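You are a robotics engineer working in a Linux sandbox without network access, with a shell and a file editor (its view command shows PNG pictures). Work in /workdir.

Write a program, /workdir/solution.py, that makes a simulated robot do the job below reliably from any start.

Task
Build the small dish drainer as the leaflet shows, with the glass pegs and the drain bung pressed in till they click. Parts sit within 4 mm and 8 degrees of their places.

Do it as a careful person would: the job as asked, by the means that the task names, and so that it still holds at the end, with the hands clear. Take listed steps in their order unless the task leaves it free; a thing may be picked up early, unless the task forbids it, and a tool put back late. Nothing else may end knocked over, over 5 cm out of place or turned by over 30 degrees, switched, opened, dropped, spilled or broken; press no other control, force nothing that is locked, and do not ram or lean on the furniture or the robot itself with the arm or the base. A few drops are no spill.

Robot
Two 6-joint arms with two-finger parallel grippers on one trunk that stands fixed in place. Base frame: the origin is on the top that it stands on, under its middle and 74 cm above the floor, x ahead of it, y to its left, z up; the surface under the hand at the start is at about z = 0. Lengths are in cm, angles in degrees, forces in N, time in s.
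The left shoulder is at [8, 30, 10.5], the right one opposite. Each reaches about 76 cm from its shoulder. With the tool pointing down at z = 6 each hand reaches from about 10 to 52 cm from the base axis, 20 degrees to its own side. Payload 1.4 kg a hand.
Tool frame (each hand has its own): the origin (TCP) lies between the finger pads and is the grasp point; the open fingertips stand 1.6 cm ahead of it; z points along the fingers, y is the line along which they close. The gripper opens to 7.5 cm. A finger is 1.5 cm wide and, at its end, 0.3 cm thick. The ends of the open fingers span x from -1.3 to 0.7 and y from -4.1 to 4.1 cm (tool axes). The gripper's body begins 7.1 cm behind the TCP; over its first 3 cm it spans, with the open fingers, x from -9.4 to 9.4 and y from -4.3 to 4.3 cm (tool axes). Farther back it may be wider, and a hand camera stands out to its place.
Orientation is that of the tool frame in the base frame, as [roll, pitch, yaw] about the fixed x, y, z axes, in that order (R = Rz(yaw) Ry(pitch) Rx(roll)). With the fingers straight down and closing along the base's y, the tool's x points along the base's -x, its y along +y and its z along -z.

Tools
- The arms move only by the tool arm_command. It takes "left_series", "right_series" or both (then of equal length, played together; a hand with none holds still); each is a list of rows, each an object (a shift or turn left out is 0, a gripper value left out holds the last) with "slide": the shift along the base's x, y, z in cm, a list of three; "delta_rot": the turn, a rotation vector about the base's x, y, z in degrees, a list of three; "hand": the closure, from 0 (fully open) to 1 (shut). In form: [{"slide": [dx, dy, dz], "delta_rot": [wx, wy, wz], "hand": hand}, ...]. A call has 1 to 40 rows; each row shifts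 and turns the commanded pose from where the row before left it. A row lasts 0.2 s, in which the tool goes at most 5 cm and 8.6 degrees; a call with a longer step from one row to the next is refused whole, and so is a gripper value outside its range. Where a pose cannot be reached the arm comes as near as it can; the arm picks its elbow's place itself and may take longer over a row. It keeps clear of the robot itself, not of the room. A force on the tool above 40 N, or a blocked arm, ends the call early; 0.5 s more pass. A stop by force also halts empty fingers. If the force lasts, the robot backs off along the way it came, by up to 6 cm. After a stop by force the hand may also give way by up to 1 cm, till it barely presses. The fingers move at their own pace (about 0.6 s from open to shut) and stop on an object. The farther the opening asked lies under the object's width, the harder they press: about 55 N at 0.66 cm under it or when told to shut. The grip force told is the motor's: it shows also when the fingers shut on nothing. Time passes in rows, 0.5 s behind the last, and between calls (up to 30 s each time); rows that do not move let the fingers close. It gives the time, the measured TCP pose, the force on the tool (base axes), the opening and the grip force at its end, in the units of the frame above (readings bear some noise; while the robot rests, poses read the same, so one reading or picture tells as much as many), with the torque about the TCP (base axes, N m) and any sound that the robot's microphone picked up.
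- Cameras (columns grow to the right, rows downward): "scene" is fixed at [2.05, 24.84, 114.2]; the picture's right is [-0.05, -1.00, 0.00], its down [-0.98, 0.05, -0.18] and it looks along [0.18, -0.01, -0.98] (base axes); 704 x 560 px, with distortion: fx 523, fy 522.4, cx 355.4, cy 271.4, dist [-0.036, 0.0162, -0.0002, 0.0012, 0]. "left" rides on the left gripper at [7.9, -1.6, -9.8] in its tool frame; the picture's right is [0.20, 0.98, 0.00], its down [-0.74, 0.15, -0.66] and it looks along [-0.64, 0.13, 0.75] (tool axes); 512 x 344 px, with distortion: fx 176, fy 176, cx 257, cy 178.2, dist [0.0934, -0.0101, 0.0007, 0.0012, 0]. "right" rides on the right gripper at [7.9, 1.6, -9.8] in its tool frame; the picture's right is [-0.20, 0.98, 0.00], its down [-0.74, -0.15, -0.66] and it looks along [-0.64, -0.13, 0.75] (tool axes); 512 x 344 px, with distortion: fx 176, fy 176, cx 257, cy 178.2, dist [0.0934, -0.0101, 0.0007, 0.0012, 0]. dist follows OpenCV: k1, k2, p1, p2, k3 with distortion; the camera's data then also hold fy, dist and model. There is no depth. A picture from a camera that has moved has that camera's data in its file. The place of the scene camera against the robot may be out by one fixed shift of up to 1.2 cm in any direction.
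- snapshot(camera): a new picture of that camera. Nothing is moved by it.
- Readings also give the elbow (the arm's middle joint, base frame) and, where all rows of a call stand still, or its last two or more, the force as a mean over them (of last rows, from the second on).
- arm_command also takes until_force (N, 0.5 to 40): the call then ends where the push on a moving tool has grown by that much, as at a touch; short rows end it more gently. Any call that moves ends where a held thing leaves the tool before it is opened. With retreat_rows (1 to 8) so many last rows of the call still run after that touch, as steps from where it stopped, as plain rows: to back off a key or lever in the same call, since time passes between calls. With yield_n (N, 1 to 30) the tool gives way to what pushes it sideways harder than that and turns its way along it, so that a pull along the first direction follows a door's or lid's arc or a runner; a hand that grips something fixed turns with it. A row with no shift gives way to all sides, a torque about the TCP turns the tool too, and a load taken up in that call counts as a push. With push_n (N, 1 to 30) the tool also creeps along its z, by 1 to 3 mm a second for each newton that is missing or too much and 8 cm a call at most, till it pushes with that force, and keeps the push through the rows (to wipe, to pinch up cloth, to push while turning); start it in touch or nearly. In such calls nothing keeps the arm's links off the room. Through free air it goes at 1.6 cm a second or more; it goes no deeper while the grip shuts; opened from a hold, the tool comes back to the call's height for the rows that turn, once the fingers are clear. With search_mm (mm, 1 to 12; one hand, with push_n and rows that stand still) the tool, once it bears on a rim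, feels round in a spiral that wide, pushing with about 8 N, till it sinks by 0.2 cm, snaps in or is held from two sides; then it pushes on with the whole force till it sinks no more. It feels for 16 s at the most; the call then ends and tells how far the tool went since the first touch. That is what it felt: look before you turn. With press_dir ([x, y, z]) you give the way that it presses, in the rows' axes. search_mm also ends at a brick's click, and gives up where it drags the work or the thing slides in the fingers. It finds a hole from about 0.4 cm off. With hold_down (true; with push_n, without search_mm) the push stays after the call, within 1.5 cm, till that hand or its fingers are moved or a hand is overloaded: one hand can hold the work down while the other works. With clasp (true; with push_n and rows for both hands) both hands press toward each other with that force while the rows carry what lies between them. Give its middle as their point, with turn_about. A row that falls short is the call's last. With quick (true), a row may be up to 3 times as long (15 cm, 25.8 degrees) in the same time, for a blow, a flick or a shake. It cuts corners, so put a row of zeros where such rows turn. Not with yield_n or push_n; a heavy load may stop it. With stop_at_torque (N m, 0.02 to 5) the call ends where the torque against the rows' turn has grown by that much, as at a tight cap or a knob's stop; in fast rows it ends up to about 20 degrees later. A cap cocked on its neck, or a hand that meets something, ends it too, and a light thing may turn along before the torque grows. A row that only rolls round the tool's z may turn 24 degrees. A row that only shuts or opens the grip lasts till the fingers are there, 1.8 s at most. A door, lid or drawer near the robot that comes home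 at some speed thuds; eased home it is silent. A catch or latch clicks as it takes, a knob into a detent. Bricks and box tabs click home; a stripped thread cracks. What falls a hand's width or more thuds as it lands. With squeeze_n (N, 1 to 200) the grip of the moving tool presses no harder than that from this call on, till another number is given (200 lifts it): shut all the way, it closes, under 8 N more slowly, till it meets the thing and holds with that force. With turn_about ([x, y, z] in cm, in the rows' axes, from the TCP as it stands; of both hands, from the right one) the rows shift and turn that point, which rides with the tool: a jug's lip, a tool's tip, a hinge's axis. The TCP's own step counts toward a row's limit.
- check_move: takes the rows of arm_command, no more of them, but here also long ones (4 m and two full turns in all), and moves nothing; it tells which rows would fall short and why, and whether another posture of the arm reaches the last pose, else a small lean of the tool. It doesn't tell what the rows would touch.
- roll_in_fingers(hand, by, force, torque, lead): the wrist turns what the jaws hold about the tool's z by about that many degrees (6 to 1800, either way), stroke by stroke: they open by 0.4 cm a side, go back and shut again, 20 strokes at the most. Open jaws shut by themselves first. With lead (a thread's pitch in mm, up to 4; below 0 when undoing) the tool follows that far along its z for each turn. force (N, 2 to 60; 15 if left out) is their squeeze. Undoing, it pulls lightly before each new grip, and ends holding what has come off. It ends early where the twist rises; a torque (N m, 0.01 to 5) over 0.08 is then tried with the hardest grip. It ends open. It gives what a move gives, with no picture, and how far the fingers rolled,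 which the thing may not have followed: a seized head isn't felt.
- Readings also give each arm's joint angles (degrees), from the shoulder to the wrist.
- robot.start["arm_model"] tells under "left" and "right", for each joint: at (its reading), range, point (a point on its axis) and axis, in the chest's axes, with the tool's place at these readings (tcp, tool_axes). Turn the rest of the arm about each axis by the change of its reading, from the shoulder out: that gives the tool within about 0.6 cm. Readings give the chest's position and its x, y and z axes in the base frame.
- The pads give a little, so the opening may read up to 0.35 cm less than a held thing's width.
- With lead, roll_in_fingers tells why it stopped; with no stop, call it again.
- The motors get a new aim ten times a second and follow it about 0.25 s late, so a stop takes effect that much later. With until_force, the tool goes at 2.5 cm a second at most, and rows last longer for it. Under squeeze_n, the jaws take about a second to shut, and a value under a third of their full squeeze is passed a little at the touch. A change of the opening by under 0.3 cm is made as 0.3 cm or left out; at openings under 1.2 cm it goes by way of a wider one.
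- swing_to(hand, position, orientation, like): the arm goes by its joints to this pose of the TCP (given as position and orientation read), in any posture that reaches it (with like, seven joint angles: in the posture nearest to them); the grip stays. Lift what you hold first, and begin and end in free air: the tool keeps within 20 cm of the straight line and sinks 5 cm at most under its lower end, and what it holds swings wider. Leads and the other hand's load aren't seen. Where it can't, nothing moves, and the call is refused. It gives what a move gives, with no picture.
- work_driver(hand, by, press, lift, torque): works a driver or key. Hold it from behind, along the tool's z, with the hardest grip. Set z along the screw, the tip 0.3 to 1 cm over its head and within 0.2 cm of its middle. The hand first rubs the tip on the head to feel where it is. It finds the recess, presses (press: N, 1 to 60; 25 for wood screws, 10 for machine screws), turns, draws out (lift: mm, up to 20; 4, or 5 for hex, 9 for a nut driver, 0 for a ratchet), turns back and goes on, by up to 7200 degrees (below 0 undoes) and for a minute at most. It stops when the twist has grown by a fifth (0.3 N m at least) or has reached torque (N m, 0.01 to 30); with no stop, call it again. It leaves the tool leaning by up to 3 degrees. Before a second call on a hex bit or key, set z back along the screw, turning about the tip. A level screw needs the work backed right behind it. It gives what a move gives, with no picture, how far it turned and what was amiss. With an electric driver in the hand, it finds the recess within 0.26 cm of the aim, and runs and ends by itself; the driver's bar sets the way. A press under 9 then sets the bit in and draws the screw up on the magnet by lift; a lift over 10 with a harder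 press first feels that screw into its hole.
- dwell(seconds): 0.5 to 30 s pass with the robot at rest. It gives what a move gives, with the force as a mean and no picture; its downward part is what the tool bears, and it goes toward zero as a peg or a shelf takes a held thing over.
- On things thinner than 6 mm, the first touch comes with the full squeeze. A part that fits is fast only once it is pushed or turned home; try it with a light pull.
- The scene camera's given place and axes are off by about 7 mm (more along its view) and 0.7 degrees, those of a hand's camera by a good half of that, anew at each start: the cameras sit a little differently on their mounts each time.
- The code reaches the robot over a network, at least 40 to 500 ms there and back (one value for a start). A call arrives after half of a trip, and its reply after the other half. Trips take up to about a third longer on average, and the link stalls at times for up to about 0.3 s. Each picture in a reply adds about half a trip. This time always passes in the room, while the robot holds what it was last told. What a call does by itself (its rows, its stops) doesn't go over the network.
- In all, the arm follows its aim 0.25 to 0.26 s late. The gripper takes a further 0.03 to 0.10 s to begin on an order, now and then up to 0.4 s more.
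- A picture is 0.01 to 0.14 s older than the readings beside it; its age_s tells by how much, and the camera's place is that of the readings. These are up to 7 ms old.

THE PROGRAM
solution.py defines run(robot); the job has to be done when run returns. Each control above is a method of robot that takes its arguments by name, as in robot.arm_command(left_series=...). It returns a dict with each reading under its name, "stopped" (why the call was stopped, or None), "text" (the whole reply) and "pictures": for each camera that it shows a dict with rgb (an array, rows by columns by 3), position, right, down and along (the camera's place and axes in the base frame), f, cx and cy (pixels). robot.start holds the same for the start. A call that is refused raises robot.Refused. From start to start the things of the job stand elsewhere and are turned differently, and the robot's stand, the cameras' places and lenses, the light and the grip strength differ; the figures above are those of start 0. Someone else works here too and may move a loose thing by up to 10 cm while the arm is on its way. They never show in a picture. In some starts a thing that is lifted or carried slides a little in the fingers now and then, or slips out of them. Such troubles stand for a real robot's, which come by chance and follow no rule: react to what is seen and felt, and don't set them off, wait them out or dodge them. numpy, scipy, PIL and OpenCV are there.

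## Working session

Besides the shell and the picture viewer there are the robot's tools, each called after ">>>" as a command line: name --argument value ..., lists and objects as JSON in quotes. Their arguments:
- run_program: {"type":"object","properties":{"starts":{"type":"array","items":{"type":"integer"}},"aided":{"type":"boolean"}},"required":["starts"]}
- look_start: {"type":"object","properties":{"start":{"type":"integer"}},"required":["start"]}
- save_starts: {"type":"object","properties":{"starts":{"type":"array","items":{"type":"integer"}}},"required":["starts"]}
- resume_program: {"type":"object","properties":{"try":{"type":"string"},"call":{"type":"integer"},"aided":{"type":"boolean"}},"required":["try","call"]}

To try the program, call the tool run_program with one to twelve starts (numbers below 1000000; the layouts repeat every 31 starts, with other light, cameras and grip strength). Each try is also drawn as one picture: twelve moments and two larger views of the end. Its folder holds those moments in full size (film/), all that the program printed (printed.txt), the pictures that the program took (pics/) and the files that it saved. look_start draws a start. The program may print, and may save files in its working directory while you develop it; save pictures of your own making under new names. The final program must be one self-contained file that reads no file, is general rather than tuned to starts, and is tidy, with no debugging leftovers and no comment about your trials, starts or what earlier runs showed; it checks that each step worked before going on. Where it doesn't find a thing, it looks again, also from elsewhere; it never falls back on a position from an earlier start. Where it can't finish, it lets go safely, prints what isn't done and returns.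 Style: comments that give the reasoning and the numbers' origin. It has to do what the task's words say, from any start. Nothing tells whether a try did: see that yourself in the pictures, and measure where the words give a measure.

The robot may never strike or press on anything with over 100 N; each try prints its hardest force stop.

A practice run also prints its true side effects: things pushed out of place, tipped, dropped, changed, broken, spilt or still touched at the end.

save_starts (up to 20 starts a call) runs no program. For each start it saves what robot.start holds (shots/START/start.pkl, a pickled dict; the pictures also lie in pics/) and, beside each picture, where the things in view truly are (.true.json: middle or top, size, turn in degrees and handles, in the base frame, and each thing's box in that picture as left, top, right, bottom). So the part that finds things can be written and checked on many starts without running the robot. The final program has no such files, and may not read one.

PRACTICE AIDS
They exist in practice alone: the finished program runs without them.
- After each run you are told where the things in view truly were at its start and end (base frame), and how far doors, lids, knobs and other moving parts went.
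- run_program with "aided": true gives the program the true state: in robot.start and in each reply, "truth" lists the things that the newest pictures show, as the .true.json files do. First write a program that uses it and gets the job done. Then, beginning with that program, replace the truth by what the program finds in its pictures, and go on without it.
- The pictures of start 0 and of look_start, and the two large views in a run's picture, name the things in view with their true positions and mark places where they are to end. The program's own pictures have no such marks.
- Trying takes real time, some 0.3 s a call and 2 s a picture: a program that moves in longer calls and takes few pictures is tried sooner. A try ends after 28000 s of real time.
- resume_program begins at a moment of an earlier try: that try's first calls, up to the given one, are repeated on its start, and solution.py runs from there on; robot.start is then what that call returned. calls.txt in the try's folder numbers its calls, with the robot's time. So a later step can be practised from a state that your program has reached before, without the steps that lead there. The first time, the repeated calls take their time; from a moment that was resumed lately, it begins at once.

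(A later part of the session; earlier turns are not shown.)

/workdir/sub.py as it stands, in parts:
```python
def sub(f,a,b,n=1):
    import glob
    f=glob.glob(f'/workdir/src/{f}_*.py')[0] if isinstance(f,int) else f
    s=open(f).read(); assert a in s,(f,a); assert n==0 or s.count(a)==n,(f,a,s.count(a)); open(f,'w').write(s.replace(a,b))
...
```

```bash
cd /workdir && cat src/7_plan.py
```

```text
# ---------------------------------------------------------------------------------------------
# How each kind of part is taken and seated
# ---------------------------------------------------------------------------------------------

@functools.cache
def hand_bulk(opening):
    """Points about 1 cm apart over the fingers and the underside of the body and camera."""
    points = list(sheet(9.6, 4.3, -7.1, 1.2))
    for z in np.linspace(1.6, -6.6, 10):
        far = np.interp(-z, (-1.6, -0.8, 3.5, 6.6), (-1.0, -1.2, -5.1, -9.0))
        thick = np.interp(-z, (-1.6, 1.4, 5.3), (0.3, 0.8, 2.5))
        points += itertools.product(np.linspace(0.6, far, 3 + int(-far)),
                                    np.outer((-1, 1), (opening / 2, opening / 2 + thick)).flat, [z])
    return np.array(points)


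class Grip:
    """A tool `pose` in a part's frame, the `width` between the pads there, and the `opening` on
    the way in and out. A `rough` grip is made on a fallen part, wherever that can be reached; it
    may be on a straight `wire`, which runs in that direction, and on the `leg` at that x."""

    def __init__(self, cost, pose, width, opening, rough=False, wire=0 * Z, leg=0):
        self.cost, self.pose, self.width, self.opening = cost, pose, width, opening
        self.rough, self.wire, self.leg = rough, wire, leg

    def way(self, tool):
        """The direction in which the open fingers leave."""
        return -tool[:3, 2] if self.rough else Z


class Drag(Grip):
    """A hold that only slides a fallen part along."""


def grips(width, opening, height, yaws, leans, slides=(0,), pad=(0, 0, 0)):
    """The tool's point `pad` comes to lie at `height`, slid toward the camera's side, and the tool
    leans about it. A push on a leaning tool drives the part sideways, so the cost grows with the
    square of the lean."""
    return [Grip((lean / 14) ** 2 + (lean > 0) / 5 + abs(slide - slides[0]),
                 pose(height * Z) @ facing(yaw) @ pose(slide * X, lean * Y) @ pose(-np.array(pad)),
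                 width, opening) for yaw, lean, slide in itertools.product(yaws, leans, slides)]


class Handling:
    """A part's `grips`, and the `lift` that frees it from where it stands. Over its seat it meets
    the rim at height `entry` and is guided from `inside` down. It is home when it looks less than
    `proud` high or, without that, when it clicks. A `stiff` part can be rubbed over the rim till it
    drops in."""

    def __init__(self, grips, lift, entry, inside, proud=-np.inf, stiff=False):
        self.grips, self.lift = sorted(grips, key=lambda grip: grip.cost), lift
        self.entry, self.inside, self.proud, self.stiff = entry, inside, proud, stiff
        self.clicks = proud < 0


ROUND = range(0, 360, 20)
LEANS = (0, -6, -12, -18, -25, -32, -40, -50, 10, 20)     # below 0 is outward, which eases the wrist
HANDLING = {
    rail_kind: Handling(grips(2.2, 3.4, 0.45, (0, 180), (0, 10, -10, 20, -20), (0, 2, -2, 4, -4), 1.6 * Z),
                        2.5, 1.5, 0.8, 0.35, stiff=True),
    # A hoop held by its bar would roll; its bent shoulder lies flat between the pads.
    hoop_kind: Handling(grips(0.5, 2.2, 8.66, (0, 180), LEANS, [4.06], (-0.55, 0, -0.55)),
                        3.2, 1.65, 0.85, 0.7),
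    cup_kind: Handling(grips(5.6, 7.3, 6.2, (90, 270), LEANS, (0, 1.5, -1.5)),
                       2.0, 1.15, 0.6, 0.45, stiff=True),
    divider_kind: Handling(grips(0.4, 2.6, 8.7, (0, 180), LEANS, pad=0.5 * Z),
                           2.4, 8.15, 6.5, 0.45),
    peg_kind: Handling(grips(1.4, 3.2, 9.0, ROUND, LEANS, pad=0.4 * Z),
                       1.8, 1.3, 0.85),
    # Opened less wide than the bung's flange, the fingertips cannot get down beside it.
    bung_kind: Handling(grips(1.4, 2.4, 1.55, ROUND, (0, -10, 10, -20), pad=1.6 * Z)
                        + grips(1.4, 2.4, 1.7, ROUND, (-30, -40), pad=1.6 * Z),
                        2.0, 0.8, 0.55, stiff=True)}

# Where a fallen part can be pinched, the best first: a point, the line along which the pads close
# (for the hoop, that of its wire), and the width.
PINCHES = {
    rail_kind: [((x, 0, 0.9), *across) for x in (0, 3, -3, 6, -6) for across in ((Y, 2.2), (Z, 1.8))],
    hoop_kind: [((x, 0, z), Z, 0.5) for z in (4.5, 6, 3, 1.5) for x in (-LEG, LEG)]
    + [((x, 0, BAR), X, 0.5) for x in (0, -2, 2)],
    cup_kind: [((0, y, z), X, 5.6) for y, z in ((0, 5), (-3.5, 6), (3.5, 6), (0, 1.5))]
    + [((x, y, 8.2), Y, 0.3) for x in (-1.2, 1.2) for y in (-5.35, 5.35)]
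    + [((x, y, 7.2), X, 0.3) for x in (-2.65, 2.65) for y in (-3, 3)],
    divider_kind: [((x, 0, z), *across) for z in (9.2, 7.5, 5, 2)
                   for x, across in ((0, (X, 4.85)), (-1.2, (Y, 0.4)), (1.2, (Y, 0.4)))],
    peg_kind: [((0, 0, z), Y, 1.5) for z in (8.5, 7, 5.5, 3)],
    bung_kind: [((0, 0, 1.1), Y, 2.75), ((0, 0, 2.1), Y, 1.4), ((0, 0, 0.4), Y, 2.0)]}

# The turns (about a level axis) with which a part can be let go on the table, the best first.
# After the first group it stands or topples upright; after the second it lies ready to be righted.
# The slender parts would not stay standing, so they go from a slanted pinch into their seats.
POSTURES = {
    rail_kind: ([0 * X, 30 * X, -30 * X, 38 * X, -38 * X], [90 * X]),
    hoop_kind: ([], [90 * X, -90 * X]),
    cup_kind: ([0 * X], [90 * X, -90 * X, 90 * Y, -90 * Y]),
    divider_kind: ([], [90 * X, -90 * X]),
    peg_kind: ([], [90 * Y, -90 * Y]),
    bung_kind: ([0 * Y, -15 * Y, -27 * Y], [-61 * Y, -119 * Y])}


def upright(T):
    return T[2, 2] > np.cos(15 * RAD)


def resting(kind, turn):
    """The pose of a part that touches the table, turned so, with its middle over the origin."""
    T = pose(turn=turn) @ pose(-kind.middle)
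    surface = np.vstack(SOLIDS[kind].pieces) if kind in SOLIDS else mirrored((4.8, WIRE, 0), (4.8, WIRE, 9.4))
    return shifted(T, -carry(T, surface)[:, 2].min() * Z)


def lowest_tip(lean):
    """The lowest point of the fingertips, midway between them, when the tool leans about its y."""
    return np.array([-0.2 - 0.8 * np.clip(lean / 18, -1, 1), 0, 1.62])


def pinches(kind, T):
    """Rough grips on a part at pose `T`. The pads close level, the tool leans about that line by as
    much as the table lets it, and the fingertip's lower corner passes the point by `depth`."""
    found = []
    for rank, (point, line, width) in enumerate(PINCHES[kind]):
        wire, line = line * (kind is hoop_kind), T[:3, :3] @ line
        closing = np.cross(Z, line) if kind is hoop_kind else line
        if norm(closing[:2]) < (0.5 if kind is hoop_kind else 0.9):
            continue
        closing = unit(closing)
        down = unit(closing[2] * closing - Z)
        for side, lean, depth in itertools.product((-1, 1), (0, 18, -18, 34, -34, 40, -40),
                                                   (1, 0.55, 0.12, -0.3)):
            if depth > 0 or kind is rail_kind:
                level = pose(turn=turn_of(np.c_[np.cross(side * closing, down), side * closing, down]))
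                tool = shifted(level @ pose(depth * Z, lean * Y) @ pose(-lowest_tip(lean)), carry(T, point))
                found.append(Grip(0.3 * rank + 1.5 * (1 - depth) + (lean / 40) ** 2, inv(T) @ tool,
                                  width, min(7.5, width + 1.3), True, wire, point[0] * wire[2]))
    return sorted(found, key=lambda grip: grip.cost)


class Aim:
    """Where a seat may lie beside its pictured place (tray axes), which is mostly good to `doubt`.
    A part finds its way in from about 0.13 cm, and each miss makes its spot less likely."""
    SPOTS = sheet(0.8, 0.8, 0, 0.04)

    def __init__(self, doubt):
        self.odds, self.drift = (1 + (norm(self.SPOTS, axis=1) / doubt) ** 2) ** -2, np.zeros(3)

    def missed(self, offset, stop=None):
        """The divider also tells what stopped it: the cup's rim (x) or the ribs inside (y)."""
        self.drift += 0.3 * (offset - self.drift - self.best) * (1, 1, 0)
        x, y, _ = np.exp(-((self.SPOTS - offset) / 0.13) ** 2).T
        self.odds *= {None: 1 - 0.7 * x * y, 'rim': 1 - 0.55 * x - 0.25 * x ** 0.4 * y,
                      'ribs': (0.2 + x ** 0.3) * (1 - 0.75 * y ** 1.5)}[stop]

    @property
    def best(self):
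        """The likeliest spot, less the arm's drift so far."""
        return self.SPOTS[self.odds.argmax()] - self.drift


RISKY = 20      # a plan of this cost has the hand well over ground that was never seen bare


class Planner:
    """Chooses the arm, the grip and the pose in which a part is let go. `arms` come with a cost,
    the working one first. Grips that have `failed` on this part count against themselves."""

    def __init__(self, scene, arms, part, seat, failed):
        self.scene, self.arms, self.part, self.failed = scene, arms, part, failed
        self.goals = [seat @ flat(0, 0, yaw) for yaw in range(0, 360, max(20, part.kind.repeat))]
        self.others = [thing for thing in scene.placed() if thing is not part and not thing.missing]
        self.strange, self.known = scene.strange_ground(), {}
        self.usual = HANDLING[part.kind].grips if upright(part.pose) else []
        self.rough = pinches(part.kind, part.pose) if part.parent is None else []

    def room(self, points):
        """From each point to the nearest other thing; distant things are not worked out."""
        middle = points.mean(0)
        reach = norm(points - middle, axis=1).max() + 3
        return np.min([np.full(len(points), 3.0)] + [distance(thing, points) for thing in self.others
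                                                     if distance(thing, middle) < reach], axis=0)

    def on_strange_ground(self, points):
        return self.strange[self.scene.cells(points[points[:, 2] < TALLEST])].sum()

    def crowding(self, place, grip):
        """What speaks against the hand's being where it holds the part so at `place`."""
        T, bulk = place @ grip.pose, hand_bulk(grip.opening)
        points = carry(T, bulk)
        if points[:, 2].min() < 0 or T[2, 2] > -0.5:
            return np.inf
        room = np.minimum(self.room(points), self.room(points + 2 * grip.way(T)))
        if grip.rough:      # these fingertips have to come close to whatever the part lies on
            own = distance(Thing(self.part.kind, None, place), points)
            thin = 0.35 * (self.part.kind is cup_kind)      # its walls would pass between the points
            room = np.minimum(room, points[:, 2]) * (own > thin)
            room += (room > 0.02) * np.clip(bulk[:, 2] / 2 + 0.1, 0, 0.8)
        if room.min() <= 0.1:
            return np.inf
        return 8 * max(0, 1 - room.min()) + 0.15 * self.on_strange_ground(points)

    @staticmethod
    def key(arm, T):
        return arm, (T.round(3) + 0).tobytes()

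    def strain(self, arm, place, grip, rise):
        """What speaks against holding the part so at `place` and `rise` above it."""
        T = place @ grip.pose
        if self.key(arm, T) not in self.known:
            inward = T[:3, 2] @ unit((arm.shoulder - T[:3, 3]) * (1, 1, 0))
            cost = self.crowding(place, grip) if inward < 0.6 else np.inf
            if cost < np.inf:
                q, miss = arm.chain.solve(T)
                tilt = arm.chain.solve(shifted(T, rise * Z), q, inv(grip.pose)[:3, 3])[1]
                cost += (q[5] / 90) ** 4 + 6 * tilt if miss < 0.05 and tilt < 1.2 else np.inf
            self.known[self.key(arm, T)] = cost
        return self.known[self.key(arm, T)]

    def choose(self, grips, finish, limit=np.inf):
        """The best arm, grip and goal, or None. `finish` gives the best goal for an arm and a grip,
        and its cost, provided that this is below a bound."""
        part = self.part
        while True:
            best = (limit,)
            for (extra, arm), grip in itertools.product(self.arms, grips):
                failures = sum(np.allclose(old.pose, grip.pose, atol=0.15) for old in self.failed)
                cost = extra + grip.cost + 0.7 * failures
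                if cost < best[0]:
                    cost += self.strain(arm, part.pose, grip, HANDLING[part.kind].lift)
                if cost < best[0]:
                    rest, goal = finish(arm, grip, best[0] - cost)
                    if cost + rest < best[0]:
                        best = cost + rest, arm, grip, goal
            if len(best) == 1:
                return None
            _, arm, grip, goal = best
            # The working arm would fold away for the other one, so it does not count against that.
            bar = 'would meet' if arm is self.arms[0][1] else "would meet the robot's body"
            barred = [T for T in (part.pose @ grip.pose, goal @ grip.pose) if bar in arm.obstacles(T)]
            if not barred:
                say(' plan %.1f' % best[0], arm.side, 'grip %.1f' % grip.cost, 'axis', (part.pose @ grip.pose)[:3, 2], 'to', goal[:3, 3], goal[:3, 2], (goal @ grip.pose)[:3, 2]) if grip.rough else 0  #D
                return arm, grip, goal
            say(' BARRED', arm.side, barred[0][:3, 3], barred[0][:3, 2])  #D
            self.known.update((self.key(arm, T), np.inf) for T in barred)

    def perches(self):
        """Both legs of a hoop hardly find their holes from a pinch on one. So just that leg goes in,
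        and the other is swung clear of the rails onto the floor; the hoop can then be taken as usual."""
        found, grains = {-LEG: [], LEG: []}, hoop_kind.grains
        for leg, goal, yaw in itertools.product(found, self.goals, range(40, 340, 20)):
            T = goal @ flat(leg, 0, yaw) @ flat(-leg, 0)
            if (self.room(carry(T, grains[grains[:, 0] != leg] + 0.9 * Z)).min() > 0.8
                    and self.room(carry(T, [-leg * X])).min() < 0.1):
                found[leg].append(T)
        return found

    def seating(self, arm, grip, *_):
        """The cost and the goal of the way round that suits the seat best. From under a slanted
        hand, the camera would see the tray too flat."""
        rise = HANDLING[self.part.kind].entry + 0.5
        return min(((self.strain(arm, goal, grip, rise) + 6 * ((goal @ grip.pose)[2, 0] < -0.4), goal)
                    for goal in (self.perches[grip.leg] if grip.leg else self.goals)),
                   key=lambda option: option[0], default=(np.inf, None))

    def to_seat(self):
        slender = not POSTURES[self.part.kind][0]
        return self.choose(self.usual, self.seating) or self.choose(self.rough * slender, self.seating, 12)

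    def spots(self, arms):
        """Places on the bare table that these arms reach, with a cost for being cramped."""
        ground = self.scene.GROUND
        room = self.room(ground.reshape(-1, 3) + 0.5 * Z).reshape(self.strange.shape)
        taken = (self.strange > 0) | (room < 1)
        cost = 10 / np.clip(cv2.distanceTransform(np.uint8(~taken), cv2.DIST_L2, 3), 0.1, 8)
        cost[ground[..., 0] < 2] = np.inf       # the robot stands at the table's edge
        for _, arm in self.arms:                # a hand keeps away from the other arm's shoulder
            cost += 9 * (norm((ground - arm.shoulder)[..., :2], axis=-1) < 24)
        for arm in arms:
            cost += np.maximum(abs(norm((ground - arm.shoulder)[..., :2], axis=-1) - 35) - 7, 0) / 4
        spots = []
        while len(spots) < 10 and cost.min() < 7:
            spots.append((cost.min(), ground.reshape(-1, 3)[cost.argmin()]))
            cost[norm(ground - spots[-1][1], axis=-1) < 7] = np.inf
        return spots

    def to_table(self):
        """Onto the bare table: upright if that can be done, or else lying so that it can."""
        kind = self.part.kind
        nearest = min((arm for _, arm in self.arms), key=lambda arm: norm(arm.shoulder - self.goals[0][:3, 3]))
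        spots = {arm: self.spots({arm, nearest}) for _, arm in self.arms}
        standing, lying = ([resting(kind, turn) for turn in turns] for turns in POSTURES[kind])

        def above_table(T, grip):
            tool = T @ grip.pose
            return tool[2, 2] < -0.5 and carry(tool, hand_bulk(grip.opening))[:, 2].min() > 0

        def rights(grip):
            if standing:
                return any(above_table(T, grip) for T in standing)
            return self.seating(nearest, grip)[0] < 9

        @functools.cache
        def options(arm, lies):
            """Goals with their cost, which includes that of the next grip on the part."""
            found = []
            for rank, T in enumerate(lying if lies else standing):
                after, nexts = (T, [grip for grip in pinches(kind, T) if above_table(T, grip) and rights(grip)]
                                ) if lies else (standing[0], HANDLING[kind].grips)
                for (cost, spot), yaw in itertools.product(spots[arm], range(0, 360, 30)):
                    frame = flat(*spot[:2], yaw)
                    points = carry(frame @ T, kind.grains[::7])
                    if nexts and self.room(points).min() > 1.5 and not self.on_strange_ground(points):
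                        found.append((cost + 0.5 * rank * (not lies), frame @ T, frame @ after, nexts[:8], T))
            return sorted(found, key=lambda option: option[0])

        def finish(arm, grip, bound, lies):
            best = (bound, None)
            allowed = [T for T in (lying if lies else standing) if above_table(T, grip)]
            for cost, goal, after, nexts, T in options(arm, lies) if allowed else ():
                if cost + 0.5 < best[0] and any(T is ok for ok in allowed):
                    cost += self.strain(arm, goal, grip, 3)
                    if cost + 0.5 < best[0]:
                        cost += min(grip.cost + self.strain(nearest, after, grip, 3) for grip in nexts)
                        best = min(best, (cost, goal), key=lambda option: option[0])
            return (np.inf, None) if best[1] is None else best

        stand, lay = (functools.partial(finish, lies=lies) for lies in (False, True))
        return (self.choose(self.usual, stand, 16) or self.choose(self.rough, stand, 16)
                or self.choose(self.rough, lay, RISKY))

    def to_open(self):
        """For a wedged part: the shut fingertips bear on it near its middle and drag it clear. The
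        bung would roll from under them, so they close loosely round it, at any turn."""
        part, slides, holds = self.part, [], []
        if part.parent or sum(isinstance(grip, Drag) for grip in self.failed) >= 3:
            return None
        grains = carry(part.pose, part.kind.grains)
        points = grains[::1 + len(grains) // 150]
        for way in spokes(16):
            caught = [(self.room(points + along * way + 0.2 * Z) < 0.1).sum() for along in range(10)]
            slides += [(12 * np.exp(-self.room(points + length * way + 0.9 * Z)).mean() + length / 6
                        + 10 * self.on_strange_ground(points + length * way) / len(points), length * way)
                       for length in (3, 6, 9) if max(caught[:length + 1]) <= caught[0] + 1]
        slides = sorted(slides, key=lambda option: option[0])[:8]
        aside = norm((grains - grains.mean(0))[:, :2], axis=1)
        while len(holds) < 5 and aside.min() < np.inf:
            apart = norm((grains - grains[aside.argmin()])[:, :2], axis=1)
            top = max(grains[apart < 0.4], key=lambda grain: grain[2])
            holds.append((aside.min() / 2, top + 0.5 * Z, 0, 0))
            aside[apart < 1.5] = np.inf
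        if part.kind is bung_kind:
            holds = [(0, carry(part.pose, part.kind.middle) - 0.6 * Z, 2.4, 4.3)]
        drags = []
        for (cost, point, *gap), yaw, lean in itertools.product(holds, range(0, 360, 30), (0, 20, -20, 35, -35)):
            tool = pose(point) @ facing(yaw) @ pose(turn=lean * Y) @ pose(-lowest_tip(lean))
            drags.append(Drag(cost + (lean / 25) ** 2, inv(part.pose) @ tool, *gap, rough=True))

        def finish(arm, grip, _):
            return min(((cost + self.strain(arm, shifted(part.pose, slide), grip, 2)
                         + self.crowding(shifted(part.pose, slide / 2), grip), shifted(part.pose, slide))
                        for cost, slide in slides), key=lambda option: option[0], default=(np.inf, None))

        return self.choose(drags, finish, RISKY)

    def way_out(self, grip):
        """The shifts that free the part: straight up, or first sideways from under something."""
        part = self.part
        points = np.vstack([carry(part.pose, part.kind.grains[::3]),
                            carry(part.pose @ grip.pose, hand_bulk(grip.width))[::2]])

        def snags(slide):
            steps = [0.8 * Z + share * slide for share in np.linspace(0, 1, 1 + int(2 * norm(slide)))]
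            steps += [steps[-1] + up * Z for up in np.arange(0.5, 12, 0.5)]
            return sum((self.room(points + step) < 0.3).any() for step in steps) + 0.2 * norm(slide)

        slide = min([0 * X] + [length * way for length in (3, 6, 10) for way in spokes(12)], key=snags)
        return [0.8 * Z, slide, 4 * Z]
```

```bash
cd /workdir && cat src/dev.py ex10.py && cat sayv.sh resc.sh && cat rp.py && nproc && ls runs | tail -30
```

```text
# ---- development hooks (not part of the final program)
import pickle, os
np.set_printoptions(precision=2, suppress=True, linewidth=200)
_say = open('say.txt', 'w')
def say(*a, **k): print(*a, **k, file=_say, flush=True)
LOG = []
TAG = ['']
TRUTH = [None]
_log = open('log.pkl', 'wb')
def _flush(upto):
    for i in range(upto):
        if LOG[i]:
            pickle.dump(('view', LOG[i]), _log); LOG[i] = None
    _log.flush()
_view_init = View.__init__
def _logged_view(self, picture, arm):
    _view_init(self, picture, arm)
    self.n = len(LOG)
    _flush(len(LOG) - 16)
    LOG.append(dict(pic=picture, side=arm.side, q=self.q, opening=arm.opening, tag=TAG[0], offsets=arm.chain.offsets.copy(),
                    stand=arm.chain.stand.copy(), mount=arm.mount.copy(), fits=[], truth=TRUTH[0], call=CALLS[0],
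                    things=[(t.kind.name, t.pose.copy() if t.root.local is not None else None, t.missing, t.parent.kind.name if isinstance(t.parent, Thing) else t.parent and 'arm') for t in JOB[0].scene.things], table=arm.table))
View.__init__ = _logged_view
_fit_init = Fit.__init__
def _logged_fit(self, view, outline, guess, doubt):
    _fit_init(self, view, outline, guess, doubt)
    if hasattr(view, 'n') and LOG[view.n] and (self.share > .55 or not TAG[0].startswith('search')): LOG[view.n]['fits'].append(dict(rows=outline.astype(np.float32), guess=guess, doubt=doubt, pose=self.pose, share=self.share, count=self.count))
Fit.__init__ = _logged_fit
_send = Arm.send
def _logged_send(self, rows, **o):
    r = _send(self, rows, **o)
    extra = [l for l in r['text'].split('\n') if not l.startswith(('left_', 'right_', 'chest', 't:', 'left joints', 'right joints'))]
    T = self.pose
    extra += [f'{k}={v}' for k, v in r.items() if not k.startswith(('left', 'right', 'chest')) and not k.startswith('the left tool went') and k not in ('t', 'text', 'stopped', 'pictures', 'truth')]
    extra = [e for e in extra if not e.startswith('stops so far')]
    if VERBOSE[0] or extra or r['stopped']:
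        say(' >%d t%.0f %s p' % (CALLS[0], r['t'], self.side[0]), T[:3, 3], 'z', T[:3, 2], 'F', self.force, 'op', self.opening, o or '', (r['stopped'] or '').split(';')[0], [e for e in extra if not e.startswith('stopped')] or '')
    return r
Arm.send = _logged_send
JOB = [None]
_job_init = Job.__init__
def _logged_job(self, robot):
    JOB[0] = self; _job_init(self, robot)
Job.__init__ = _logged_job
VERBOSE = [False]
CALLS = [0]
class Counted:
    def __init__(s, r): pickle.dump(('start', dict(r.start)), _log); s.r = r; s.start = r.start; s.Refused = r.Refused; s.truth = {}
    def __getattr__(s, k):
        f = getattr(s.r, k)
        def g(**a):
            CALLS[0] += 1
            r = f(**a)
            if k == 'snapshot': TRUTH[0] = r.get('truth')
            return r
        return g
def save_log(robot):
    _flush(len(LOG))
    import resource; say('RSS', resource.getrusage(resource.RUSAGE_SELF).ru_maxrss // 1024, 'calls', CALLS[0], 'views', len(LOG))
def _snap(scene, part):
    return dict(things=[(t.kind.name, t.pose.copy() if t.root.local is not None else None, t.fallen) for t in scene.things], part=scene.things.index(part), bare=scene.bare.copy(), n=len(LOG),
                arms={a.side: (a.chain.offsets.copy(), a.chain.stand.copy(), a.q.copy()) for a in JOB[0].arms})
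_planner_init = Planner.__init__
def _logged_planner(self, scene, arms, part, seat, failed):
    _planner_init(self, scene, arms, part, seat, failed)
    pickle.dump(('plans', dict(_snap(scene, part), seat=seat, order=[(c, a.side) for c, a in arms], failed=[g.pose for g in failed])), _log)
Planner.__init__ = _logged_planner
_trace = Scene.trace
def _logged_trace(self, views, part, centre, hunches):
    pickle.dump(('hunts', dict(_snap(self, part), views=[v.n for v in views], centre=centre, hunches=list(hunches))), _log)
    return _trace(self, views, part, centre, hunches)
Scene.trace = _logged_trace

SHORT = True
DROP = dict(rail=.2, hoop=.45, cup=.4, divider=1, peg=.25, bung=1)
class Ex(Job):
    def insert(self, part, seat):
        rng, arm, how = self.rng, self.arm, HANDLING[part.kind]
        if part in self.tested or rng.random() > DROP[part.kind.name]:
            self.tested.append(part)
            return super().insert(part, seat)
        self.tested.append(part)
        stage = rng.choice(3, p=(.35, .45, .2))
        self.lift(rng.uniform(.3, 2.5))
        goal = shifted(self.tray.pose @ seat, (how.entry + rng.uniform(.5, 2.5)) * Z) @ inv(part.local)
        if stage:
            path = arm.route(arm.chain.solve(goal, pivot=self.pivot)[0], OVER_ALL, self.pivot)
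            arm.follow(path if stage == 2 else path[:int(len(path) * rng.uniform(.1, .8)) + 1])
        say(' DROP', part.kind.name, stage, part.pose[:3, 3], 'c%d' % CALLS[0])
        arm.load = None
        arm.grip(self.grip.width + 1); arm.send([{}] * 3)
        raise Fallen(part, 'was dropped')
    def build(self):
        self.rng = rng = np.random.default_rng(int(self.arm.robot.start['pictures']['left']['rgb'].sum()))
        self.tested = []
        if SHORT: self.hoops = self.hoops[-3:]; self.pegs = self.pegs[:2]
        super().build()
Job = Ex
#!/bin/bash
# compact view of a run's say.txt
sed 's/\[ */[/g; s/ *\]/]/g; s/  */ /g; s/\([[ -]\)0\./\1./g; s/-\.\([] ]\)/0\1/g; s/; the commanded pose now lies.*//' /workdir/runs/$1/say.txt
#!/bin/bash
# the rescue's lines of a run
for r in $(ls runs | grep "^$1"); do echo "# $r"; ./sayv.sh $r | sed -E 's/ L[0-9.]+//g; s/ x \[[^]]*\] \[[^]]*\]//' | awk '/^== /{on=($3>0); h=$0; if(on)print h} /DROP/{print h, $0} on && /TRACE|LIES|HOME|plan|stoop|pinched|inhand|SET|PECK|placed|NOTE f|BARRED|TROUBLE/' | sed -E 's/ ?>[0-9]+ t[0-9]+.*asked//' | cut -c1-${W:-170}; done
# replay of planner / hunt snapshots
from dv import *
import dv,time
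dv.say=lambda *a,**k:print(*a,**k)
Arm.obstacles=lambda s,g:''
KINDS={k.name:k for k in globals().values() if isinstance(k,Kind)}
NAME={'rail':'drainer rail','hoop':'plate hoop','peg':'glass peg','divider':'cup divider','bung':'drain bung','cup':'cutlery cup'}
def scene_of(s):
    scene=Scene();scene.bare=s['bare'].copy()
    for n,T,fallen in s['things']: scene.add(KINDS[n],None,T).fallen=fallen
    return scene,scene.things[s['part']]
def old_snap(run,n,name,seat):
    r,arms,view,L=load(run,True);scene=Scene();tab=L[n]['table']
    for i in range(n):
        if i<11 or L[i]['tag'].startswith('search'):
            v=view(i);v.arm.table=tab;scene.note_table(v)
    for k,T,miss,par in L[11]['things']: scene.bare|=distance(Thing(KINDS[k],None,T),scene.GROUND+.5*Z)<2
    th=L[n]['things'];i=[k for k,t in enumerate(th) if t[0]==name and t[2]][0]
    tray=[t[1] for t in th if t[0]=='base'][0]
    return dict(things=[(t[0],t[1],False) for t in th],part=i,bare=scene.bare,seat=tray@seat,order=[(0,'left'),(3.5,'right')],failed=[],arms={}),arms
def planner(s,arms):
    scene,part=scene_of(s)
    for side,(o,st,q) in s['arms'].items(): arms[side].chain.offsets,arms[side].chain.stand,arms[side].q=o,st,q
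    return Planner(scene,[(c,arms[a]) for c,a in s['order']],part,s['seat'],[Grip(0,T,0,0) for T in s['failed']])
def show(P,goal=None,tools=(),k=7):
    im=np.where(P.strange[...,None]>0,(90,90,160),(200,200,200)).astype(np.uint8)
    im=cv2.resize(im[::-1,::-1],None,fx=k,fy=k,interpolation=cv2.INTER_NEAREST)
    def dots(pts,col,r=1):
        for x,y,_ in pts: cv2.circle(im,(int((99.5-y)*k),int((79.5-x)*k)),r,col,-1)
    for t in P.others: dots(carry(t.pose,t.kind.grains[::3]),(60,60,60),0)
    for T in tools: dots(carry(T,hand_bulk(3)),(200,120,0),0)
    dots(carry(P.part.pose,P.part.kind.grains),(0,0,255))
    if goal is not None: dots(carry(goal,P.part.kind.grains),(0,160,0))
    return im[15*k:85*k,15*k:135*k]
def why(P,n=25):
    part=P.part
    for g in pinches(part.kind,part.pose)[:400]:
        T=part.pose@g.pose;pts=carry(T,hand_bulk(g.opening));c=P.crowding(part.pose,g)
        if pts[:,2].min()>-.1 and n:
            n-=1;near=min(P.others,key=lambda t:distance(t,pts).min());i=distance(near,pts).argmin()
            print('%.1f'%g.cost,T[:3,3].round(1),T[:3,2],'low %.2f'%pts[:,2].min(),near.kind.name,'%.2f'%distance(near,pts).min(),'at z %.1f'%hand_bulk(g.opening)[i,2],'own %.2f'%distance(part,pts).min(),'str',P.on_strange_ground(pts),'%.1f'%c,*['%.1f'%P.strain(a,part.pose,g,2) for _,a in P.arms])
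def hunt(run,k):
    d=read(run);r,arms,view,L=load(run,True);s=d['hunts'][k];scene,part=scene_of(s)
    views=[view(i) for i in s['views']]
    return scene,part,views,s
def true(run,i,name):
    t=read(run)['log'][i]['truth'];th=t['things'] if isinstance(t,dict) else t
    return [(h['centre'],h['yaw'],h['tilt']) for h in th if name in h['name']]
def plans(run,name):
    d=read(run);r,arms,view,L=load(run,True)
    return [planner(s,arms) for s in d['plans'] if s['things'][s['part']][0]==name and not upright(s['things'][s['part']][1])]
2
027_start146
027_start150
027_start151
027_start152
027_start153
027_start154
028_start160
028_start161
028_start162
028_start163
028_start164
028_start165
028_start166
028_start167
028_start168
028_start169
028_start170
028_start171
029_start1000
029_start1001
029_start1002
029_start1003
029_start1004
029_start1005
029_start1006
029_start1007
029_start1008
029_start1009
029_start1010
029_start1011
```

```bash
cd /workdir && cat src/4_scene.py
```

```text
# ---------------------------------------------------------------------------------------------
# The things on the table, and how they are found
# ---------------------------------------------------------------------------------------------

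# By how many cm and degrees a calibrated camera still strays: over the tray, and at full reach.
WOBBLE, STRAY = (0.07, 0.2), (0.15, 0.35)

# Shares of an outline that meet edges: true poses reach 0.75 to 1 and false ones stay under 0.5,
# except for long things that are shifted along themselves.
GOOD, SURE = 0.6, 0.88

# Against the green table, which cancels each camera's colour cast: log(red / green),
# log(blue / green), the tolerance of these, and the range of log brightness.
COLOURS = {'table': (0.0, 0.02, 0.05, -1.0, 1.0), 'tray': (0.04, 0.21, 0.05, -1.2, 0.2),
           'rail': (0.34, -0.36, 0.11, -1.5, 2.0), 'wood': (0.26, -0.15, 0.09, -1.5, 2.0),
           'white': (0.1, 0.1, 0.035, -0.8, 2.0), 'teal': (-0.56, 0.05, 0.2, -1.5, 2.0),
           'black': (0.08, 0.12, 0.12, -9.0, -0.75), 'spot': (0.08, 0.14, 0.05, -9.0, -0.75),
           'wire': (0.1, 0.07, 0.12, -0.6, 9.0)}


def tones(rgb):
    red, green, blue = np.moveaxis(np.log(np.maximum(rgb, 0) + np.float32(3)), -1, 0)
    return np.stack([red - green, blue - green, green], -1)


def table_colour(views):
    """The middle of all mildly green pixels; wood is redder and the teal parts far greener."""
    seen = np.vstack([tones(view.rgb.reshape(-1, 3)[::5]) for view in views])
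    red, blue = seen[:, 0], seen[:, 1]
    green = (red > -0.3) & (red < 0.08) & (red + blue < -0.16)
    return np.median(seen[green] if green.sum() > 200 else seen, axis=0)


def colour_map(view, colour):
    """How well each pixel shows this colour, from 0 to 1."""
    tone = tones(view.rgb) - view.arm.table
    red, blue, tolerance, darkest, brightest = COLOURS[colour]
    match = np.clip(2 - norm(tone[..., :2] - (red, blue), axis=-1) / tolerance, 0, 1)
    if colour == 'wire':    # chrome has little colour of its own, but differs from its background
        around = cv2.medianBlur(view.rgb.astype(np.uint8), 17)
        apart = norm(view.rgb - around, axis=-1) / (6 + 0.12 * around.mean(-1))
        match = (0.6 + 0.4 * match) * np.clip(apart - 0.3, 0, 1)
    if colour == 'spot':    # black that is also darker than its background, which may be the tray
        around = tones(cv2.medianBlur(view.rgb.astype(np.uint8), 61)) - view.arm.table
        match *= np.clip((around - tone)[..., 2] / 0.4, 0, 1)
    return np.float32(match * (tone[..., 2] > darkest) * (tone[..., 2] < brightest))


def batches(array, size=100000):
    """Pieces of about that many numbers, so that work on them needs little memory."""
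    return np.array_split(array, 1 + array.size // size)


def likeness(view, points, colour, known=()):
    """How well the picture shows this colour at these world points: 0 to 1, or nan if they are
    unseen or in line with one of the `known` things."""
    match, eye = colour_map(view, colour), inv(view.camera)
    for thing in known:
        local = carry(eye @ thing.pose, thing.kind.grains)
        for at, depth in zip(view.pixels(local), local[:, 2]):
            if depth > 2:
                cv2.circle(match, at.round().astype(int), int(2 + 0.35 * view.lens[0] / depth), np.nan, -1)
    found = []
    for some in batches(points):
        local = carry(eye, some)
        at, seen = view.shows(local)
        # Flat sight lines cross too many other things.
        seen &= view.camera[2, 3] - some[..., 2] > 0.35 * norm(local, axis=-1)
        found.append(np.where(seen, cv2.remap(match, at.astype(np.float32), None, cv2.INTER_LINEAR), np.nan))
    return np.vstack(found)


def candidates(views, patches, repeat, centre, reach, others=(), berth=0, count=5):
    """Poses on the free table near `centre` at which these colour patches fit best."""
    gap = 0.5
    margin = int(max(norm(points[:, :2], axis=1).max() for points, _, _ in patches) / gap) + 1
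    half = int(reach / gap) + margin
    grid = np.stack(np.meshgrid(*(c + gap * np.arange(-half, half + 1) for c in centre[:2]), [0]), -1)[:, :, 0]
    layers = {}
    for points, colour, weight in patches:
        for point in points:
            layers.setdefault((colour, round(point[2], 1)), []).append([*point, weight / len(points)])
    yaws = np.arange(0, repeat, min(10, 120 / margin))
    scores = np.zeros((len(yaws), *grid.shape[:2]), np.float32)
    for (colour, z), points in layers.items():
        points = np.array(points)
        seen = np.array([likeness(view, grid + z * Z, colour) for view in views])
        sights, seen = (~np.isnan(seen)).sum(0), np.nan_to_num(seen)
        # Bare table is often hidden behind things, so one sight of it is enough.
        layer = seen.max(0) if colour == 'table' else seen.sum(0) / np.maximum(sights, 1)
        layer = np.where(sights > 0, layer, 0.25).astype(np.float32)
        for score, yaw in zip(scores, yaws):
            column, row, _ = (margin + carry(flat(0, 0, yaw), points[:, :3]) / gap).round().astype(int).T
            kernel = np.zeros((2 * margin + 1,) * 2, np.float32)
            np.add.at(kernel, (row, column), points[:, 3])
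            score += cv2.filter2D(layer, -1, kernel)
    free = abs(grid - centre)[..., :2].max(-1) <= reach
    for other in others:
        free &= distance(other, grid) > berth
    best = free * scores.max(0) / sum(max(weight, 0) for _, _, weight in patches)
    for _ in range(count):
        row, column = np.unravel_index(best.argmax(), best.shape)
        if best[row, column] < 0.35:
            return
        yield flat(*grid[row, column, :2], yaws[scores[:, row, column].argmax()])
        best[norm(grid - grid[row, column], axis=-1) < 2 + 0.15 * margin * gap] = 0


def turns(degrees):
    return Rotation.from_rotvec(degrees.reshape(-1, 3), degrees=True).as_matrix().reshape(*degrees.shape, 3)


class Cloud:
    """The space round `centre` in 4 mm cells: how well all views give each cell a part's colour.
    The part lies where it fills such cells and leaves those round it empty."""
    GAP = 0.4

    def __init__(self, views, kind, centre, reach, others):
        self.kind, self.random = kind, np.random.default_rng(0)
        self.size = (np.array([2 * reach, 2 * reach, TALLEST + 1]) / self.GAP).astype(int)
        self.corner = np.r_[centre[:2] - reach, -1.5 * self.GAP]
        cells = np.indices(self.size).transpose(1, 2, 3, 0).reshape(-1, self.size[2], 3)
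        self.grid = self.corner + self.GAP * (cells + 0.5)
        alike = [other for other in others if PAINT.get(other.kind) == PAINT[kind]]
        seen = np.array([likeness(view, self.grid, PAINT[kind], alike) for view in views])
        filled = np.nansum(seen, axis=0) / ((~np.isnan(seen)).sum(0) + 1.5)
        for other in others:
            near = norm((self.grid[:, 0] - other.pose[:3, 3])[:, :2], axis=1) < norm(other.kind.feet[0]) + 1
            filled[near] *= distance(other, self.grid[near] + 0.2 * Z) > 0
        filled[:, 0] = -1
        self.filled = filled.reshape(self.size)
        around = self.random.uniform(kind.feet[0] - 1.3, kind.feet[-1] + 2 * kind.middle + 1.3, (9000, 3))
        away = distance(Thing(kind, None, np.eye(4)), around)
        inside = self.random.permutation(np.resize(kind.grains, (max(50, len(kind.grains)), 3)))
        self.points = np.vstack([inside[:50], around[(away > 0.7) & (away < 1.3)][:50]]) - kind.middle

    def score(self, R, t):
        scores, points = [], np.c_[self.points, np.ones(100)].T.astype(np.float32)
        for some in batches(np.concatenate([R, (t - self.corner)[..., None]], -1) / self.GAP, 20000):
            index = np.clip((np.float32(some) @ points).astype(np.int32), 0, self.size[:, None] - 1)
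            found = self.filled[tuple(np.moveaxis(index, -2, 0))]
            scores.append(found[..., :50].mean(-1) - 0.8 * np.maximum(found[..., 50:], 0).mean(-1))
        return np.concatenate(scores)

    def best(self, R, t, count):
        """The best poses that differ from each other."""
        scores, kept = self.score(R, t), []
        order = np.argsort(-scores)[:5000]
        while len(order) and len(kept) < count:
            kept.append(order[0])
            order = order[norm(t[order] - t[order[0]], axis=1)
                          + 2 * norm(R[order, :, 2] - R[order[0], :, 2], axis=1) > 2]
        return R[kept], t[kept]

    def postures(self, count=6, starts=60000):
        """Random starts near the quarter turns are improved step by step."""
        random, kind = self.random, self.kind
        R = (turns(random.normal(0, (10, 10, 0), (starts, 3))) @ turns(random.uniform(0, 360, (starts, 1)) * Z)
             @ turns(90 * np.array([0 * X, X, X, Y, 2 * X])[random.integers(0, 5, starts)]))
        odds = np.maximum(self.filled.ravel(), 0.01).astype(float) ** 4
        t = (self.grid.reshape(-1, 3)[random.choice(len(odds), starts, p=odds / odds.sum())]
             - (R @ self.points[random.integers(0, 50, starts), :, None])[..., 0])
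        R, t = self.best(R, t, 200)
        levers = np.sqrt((self.points ** 2).mean(0).sum() - (self.points ** 2).mean(0))
        for step in np.geomspace(0.7, 0.12, 14):
            shifts, swings = random.normal(0, step, (2, len(t), 80, 3)) * np.linspace(0, 1, 80)[:, None]
            R, t = R[:, None] @ turns(swings / levers / RAD), t[:, None] + shifts
            pick = np.arange(len(t)), self.score(R, t).argmax(1)
            R, t = R[pick], t[pick]
        return [pose(shift, turn_of(turn)) @ pose(-kind.middle) for turn, shift in zip(*self.best(R, t, count))]


def agreement(fits):
    """The share of edges met over several views. A few can match by chance, so ten that missed
    are counted in."""
    return sum(fit.share * fit.count for fit in fits) / (10 + sum(fit.count for fit in fits))


class Thing:
    """A part or a stand. It rests on the table (no parent), in another thing, or in a hand."""

    def __init__(self, kind, parent=None, local=None):
        self.kind, self.parent, self.local = kind, parent, local
        self.missing, self.fallen = local is None, False
        self.refuted = []       # poses at which the fingers did not find it

    @property
    def pose(self):
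        return self.local if self.parent is None else self.parent.pose @ self.local

    @property
    def root(self):
        return self.parent.root if isinstance(self.parent, Thing) else self

    def within(self, other):
        return self is other or isinstance(self.parent, Thing) and self.parent.within(other)


class Scene:
    GROUND = np.mgrid[-20:80, -80:100, 0:1][..., 0].transpose(1, 2, 0)     # a point per cm

    def __init__(self):
        self.things, self.bare = [], np.zeros(self.GROUND.shape[:2], bool)

    def add(self, *details):
        self.things.append(Thing(*details))
        return self.things[-1]

    def placed(self):
        return [thing for thing in self.things if thing.root.local is not None]

    def cells(self, points):
        cells = np.clip((points - self.GROUND[0, 0])[:, :2].round(), 0, np.subtract(self.bare.shape, 1))
        return tuple(cells.astype(int).T)

    def note_table(self, view):
        self.bare |= likeness(view, self.GROUND, 'table') > 0.5

    def strange_ground(self):
        """Cells on or beside which something unknown may stand: no bare table was seen there."""
        for thing in self.placed():     # what a known thing covers stays known once it is taken
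            if not thing.fallen:
                self.bare |= distance(thing, self.GROUND + 0.5 * Z) < 2
        strange = cv2.morphologyEx(np.uint8(~self.bare), cv2.MORPH_OPEN, np.ones((3, 3)))
        return cv2.dilate(strange, np.ones((3, 3)))

    def outline(self, view, thing, members=None):
        """The edges of a thing and of what it holds, in its own frame, less those behind others."""
        eye, known, rows = view.camera[:3, 3], [(other, other.pose) for other in self.placed()], []
        for member, T in known:
            if member in members if members else member.within(thing):
                edges = member.kind.outline.rows
                if member.fallen and member.kind in SOLIDS:
                    edges = SOLIDS[member.kind].outline(carry(inv(T), eye))
                points = carry(T, edges[:, POINT])
                clear = np.ones(len(points), bool)
                for other, U in known:
                    if other is not member and not other.missing:
                        start = carry(inv(U), eye)
                        ray = carry(inv(U), points) - start + 1e-9
                        for middle, half in other.kind.boxes:
                            sides = np.array([(middle + s * (half + 0.1) - start) / ray for s in (-1, 1)])
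                            enters, leaves = sides.min(0).max(1), sides.max(0).min(1)
                            clear &= (enters > leaves) | (enters > 0.985) | (leaves < 0)
                rows.append(carry_rows(inv(thing.pose) @ T, edges[clear]))
        return np.vstack(rows)

    def fit(self, view, thing, shift, turn, members=None):
        """Fit a thing that stands level, within about `shift` and `turn` of its known pose."""
        guess = inv(view.camera) @ thing.pose
        own = spread((shift, shift, 0.01), (0.01, 0.01, turn * (thing.kind.repeat > 1) + 0.01))
        doubt = own + spread(*STRAY, inv(guess))
        fit = Fit(view, self.outline(view, thing, members), guess, doubt)
        x, y, _, _, _, yaw = own @ inv(doubt) @ fit.step
        fit.level, fit.seen = thing.pose @ flat(x, y, yaw), view.camera @ fit.pose
        return fit

    def slid(self, view, rail, fit):
        """Whether a rail has been moved along itself by some holes, which shows only at its ends.
        If so, that is its pose from now on."""
        before, rivals = rail.local, []
        for x in HOLES[HOLES != 0]:
            rail.local = fit.level @ flat(x, 0)
            rivals.append(self.fit(view, rail, 0.15, 0.5))
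        best = max(rivals, key=lambda rival: rival.share * (rival.count > 0.7 * fit.count))
        moved = best.share > max(fit.share + 0.02, SURE) and best.count > 0.7 * fit.count
        rail.local = best.level if moved else before
        return moved

    def confirm(self, views, thing, shift, turn):
        """Refine a loose thing's pose in the nearest views; the share of its edges that they show."""
        near = sorted(views, key=lambda view: -view.trace(
            thing.kind.outline.rows, inv(view.camera) @ thing.pose)[2].sum()
            / norm(view.camera[:3, 3] - thing.pose[:3, 3]))[:3]
        thing.local = max((self.fit(view, thing, shift, turn) for view in near),
                          key=lambda fit: fit.count * (fit.share - 0.5)).level
        return agreement([self.fit(view, thing, 0.2, 1) for view in near])

    def pin(self, views, thing, own):
        """The same for a thing that may lie any way up. Its covariance `own` shrinks view by view,
        as in a Kalman filter."""
        for _ in range(2):
            fits = []
            for view in views:
                guess = inv(view.camera) @ thing.pose
                doubt = own + spread(*STRAY, inv(guess))
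                fits.append(Fit(view, self.outline(view, thing), guess, doubt))
                if fits[-1].share > 0.4:
                    gain = own @ inv(doubt)
                    thing.local = thing.local @ pose(*(gain @ fits[-1].step).reshape(2, 3))
                    own = own - gain @ (doubt - inv(inv(doubt) + fits[-1].weight)) @ gain.T
        return fits

    def drop(self, part, most=3):
        """How far a part would sink before it rests on something; -1 if it reaches into it."""
        falls = np.arange(-1, most, 0.1)
        points = carry(part.pose, part.kind.grains) - falls[:, None, None] * Z
        room = np.min([points[..., 2]] + [distance(other, points) for other in self.placed()
                                          if other is not part], axis=0).min(1)
        free = room > 0.2
        rests = falls[:-1][free[:-1] & ~free[1:]]
        return rests[abs(rests).argmin()] if len(rests) else most if free.all() else -1

    def propped(self, hoop, centre):
        """Poses in which a hoop leans on another one near `centre`. Colour does not find it there:
        its bar is in line with the other's, and its legs mirror the wood."""
        found = []
        for other, lean in itertools.product(self.placed(), np.outer((-1, 1), range(22, 80, 8)).flat):
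            if other.kind is hoop_kind and not other.fallen and norm((other.pose[:3, 3] - centre)[:2]) < 9:
                hoop.local = other.pose @ pose((0, (BAR + 0.6) * np.sin(lean * RAD), 3.5), lean * X)
                sink = self.drop(hoop, 5)
                found += [shifted(hoop.local, -sink * Z)] * bool(0 <= sink < 5)
        return found

    def trace(self, views, part, centre, hunches):
        """Where a fallen part may lie near `centre`: merits, shares of edges met, and poses, the
        best first. The `hunches` are tried along with what its colour suggests."""
        kind, about, found = part.kind, pose(part.kind.middle), []
        part.parent, part.fallen = None, True
        strange = self.strange_ground()     # the leaflet's pictures can pass for parts

        def leading(count):
            return sorted(found, key=lambda entry: -entry[0])[:count]

        def consider(T, trusted=False):
            part.local = squared(kind, T)
            if kind in SOLIDS and not trusted and -1 < (sink := self.drop(part)) < 1.5:
                part.local = shifted(part.local, -sink * Z)
            fits = self.pin(views, part, spread(0.3, 15 if kind is bung_kind else 4, about))
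            # Seen edge-on, a hoop looks like any straight line.
            open_ = [kind is not hoop_kind or min(1, 3 * abs(unit(fit.pose[:3, 3]) @ fit.pose[:3, 1]))
                     for fit in fits]
            merit = np.dot(open_, [fit.count * (fit.share - 0.45) for fit in fits])
            doubt = 0 if trusted else 0.1 + np.clip(abs(self.drop(part)) - 0.6, 0, 2) / 4
            astray = strange[self.cells(carry(part.pose, kind.grains))].mean()
            # The cup and the bung are easily seen the wrong way up, which a miss also speaks for.
            belief = 0.9 ** sum(norm(carry(old - part.pose, kind.middle)) < 2.5
                                and (kind not in (cup_kind, bung_kind) or old[:3, 2] @ part.pose[:3, 2] > 0)
                                for old in part.refuted)
            found.append((merit * (1 - doubt) * (1 - 0.9 * astray) * belief ** 3, belief * agreement(fits),
                          squared(kind, part.local)))

        others = [other for other in self.placed() if other is not part and not other.missing]
        for reach in (9, 25):
            cloud = Cloud(views, kind, centre, reach, others)
            cloud.filled[strange[self.cells(cloud.grid[:, 0])].reshape(cloud.size[:2]) > 0, 1:] *= 0.5
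            for T in cloud.postures():
                consider(T)
        for T in self.propped(part, centre) if kind is hoop_kind else ():
            consider(T)
        for _, _, T in leading(2) * (kind in SOLIDS):
            for flip in SOLIDS[kind].flips:
                consider(T @ about @ pose(turn=flip) @ inv(about))
        for _, _, T in leading(6):
            consider(T)
        for T in hunches:
            consider(T, trusted=True)
        return leading(20)

    def find(self, views, thing, centre, reach, least=GOOD):
        """Search for a loose thing by colour, and accept the place where its edges agree best."""
        before, found = thing.local, None
        others = [other for other in self.placed() if other.root is not thing and other.parent is None]
        patches = list(thing.kind.patches)
        for part in self.things:
            if part.parent is thing and thing.kind is not tray_kind:
                patches += [(carry(part.local, points), *rest) for points, *rest in part.kind.patches]
        berth = min(thing.kind.boxes[0][1][:2]) - 0.5
        for thing.local in candidates(views, patches, thing.kind.repeat, centre, reach, others, berth):
            if thing.kind is tray_kind and abs(yaw_of(inv(before) @ thing.local)) > 90:
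                thing.local = thing.local @ flat(0, 0, 180)
            share = self.confirm(views, thing, 0.5, 4)
            if share > least:
                least, found = share, thing.local
            if share > SURE:
                break
        thing.local = before if found is None else found
        thing.missing &= found is None
        return found is not None


def squared(kind, T):
    """The same pose, told so that a rail's z points upward and a round part's y is level."""
    if kind is rail_kind and T[2, 2] < 0:
        return T @ pose(kind.top * Z, 180 * X)
    return T @ flat(0, 0, np.arctan2(T[2, 1], T[2, 0]) / RAD) if kind.repeat == 1 else T


def distance(thing, points):
    """From world points to a thing's bulk."""
    local = carry(inv(thing.pose), points)
    return np.min([norm(np.maximum(abs(local - middle) - half, 0), axis=-1)
                   for middle, half in thing.kind.boxes], axis=0)
```

```bash
cd /workdir && cat sub.py && python3 - <<'E'
from sub import *
sub('7_plan', """        for _, arm in self.arms:                # a hand keeps away from the other arm's shoulder
            cost += 9 * (norm((ground - arm.shoulder)[..., :2], axis=-1) < 24)
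""", """        for point, berth in [(0 * X, ELBOW_ROOM)] + [(arm.shoulder, 24) for _, arm in self.arms]:
            cost += 9 * (norm((ground - point)[..., :2], axis=-1) < berth)
""") if False else None
E
grep -n "mast_kind" src/*.py
```

```text
def sub(f,a,b,n=1):
    import glob
    f=glob.glob(f'/workdir/src/{f}_*.py')[0] if isinstance(f,int) else f
    s=open(f).read(); assert a in s,(f,a); assert n==0 or s.count(a)==n,(f,a,s.count(a)); open(f,'w').write(s.replace(a,b))
def between(f,a,b,new):
    import glob
    f=glob.glob(f'/workdir/src/{f}_*.py')[0] if isinstance(f,int) else f
    s=open(f).read(); i=s.index(a); j=s.index(b,i+1) if b else len(s); open(f,'w').write(s[:i]+new+s[j:])
src/2_shapes.py:319:mast_kind = Kind('mast', Outline(), [box((radius * a, radius * b, height)) for a, b, _ in spokes(16)[:4]
src/8_job.py:23:        add(mast_kind, None, flat(0, 0))
```

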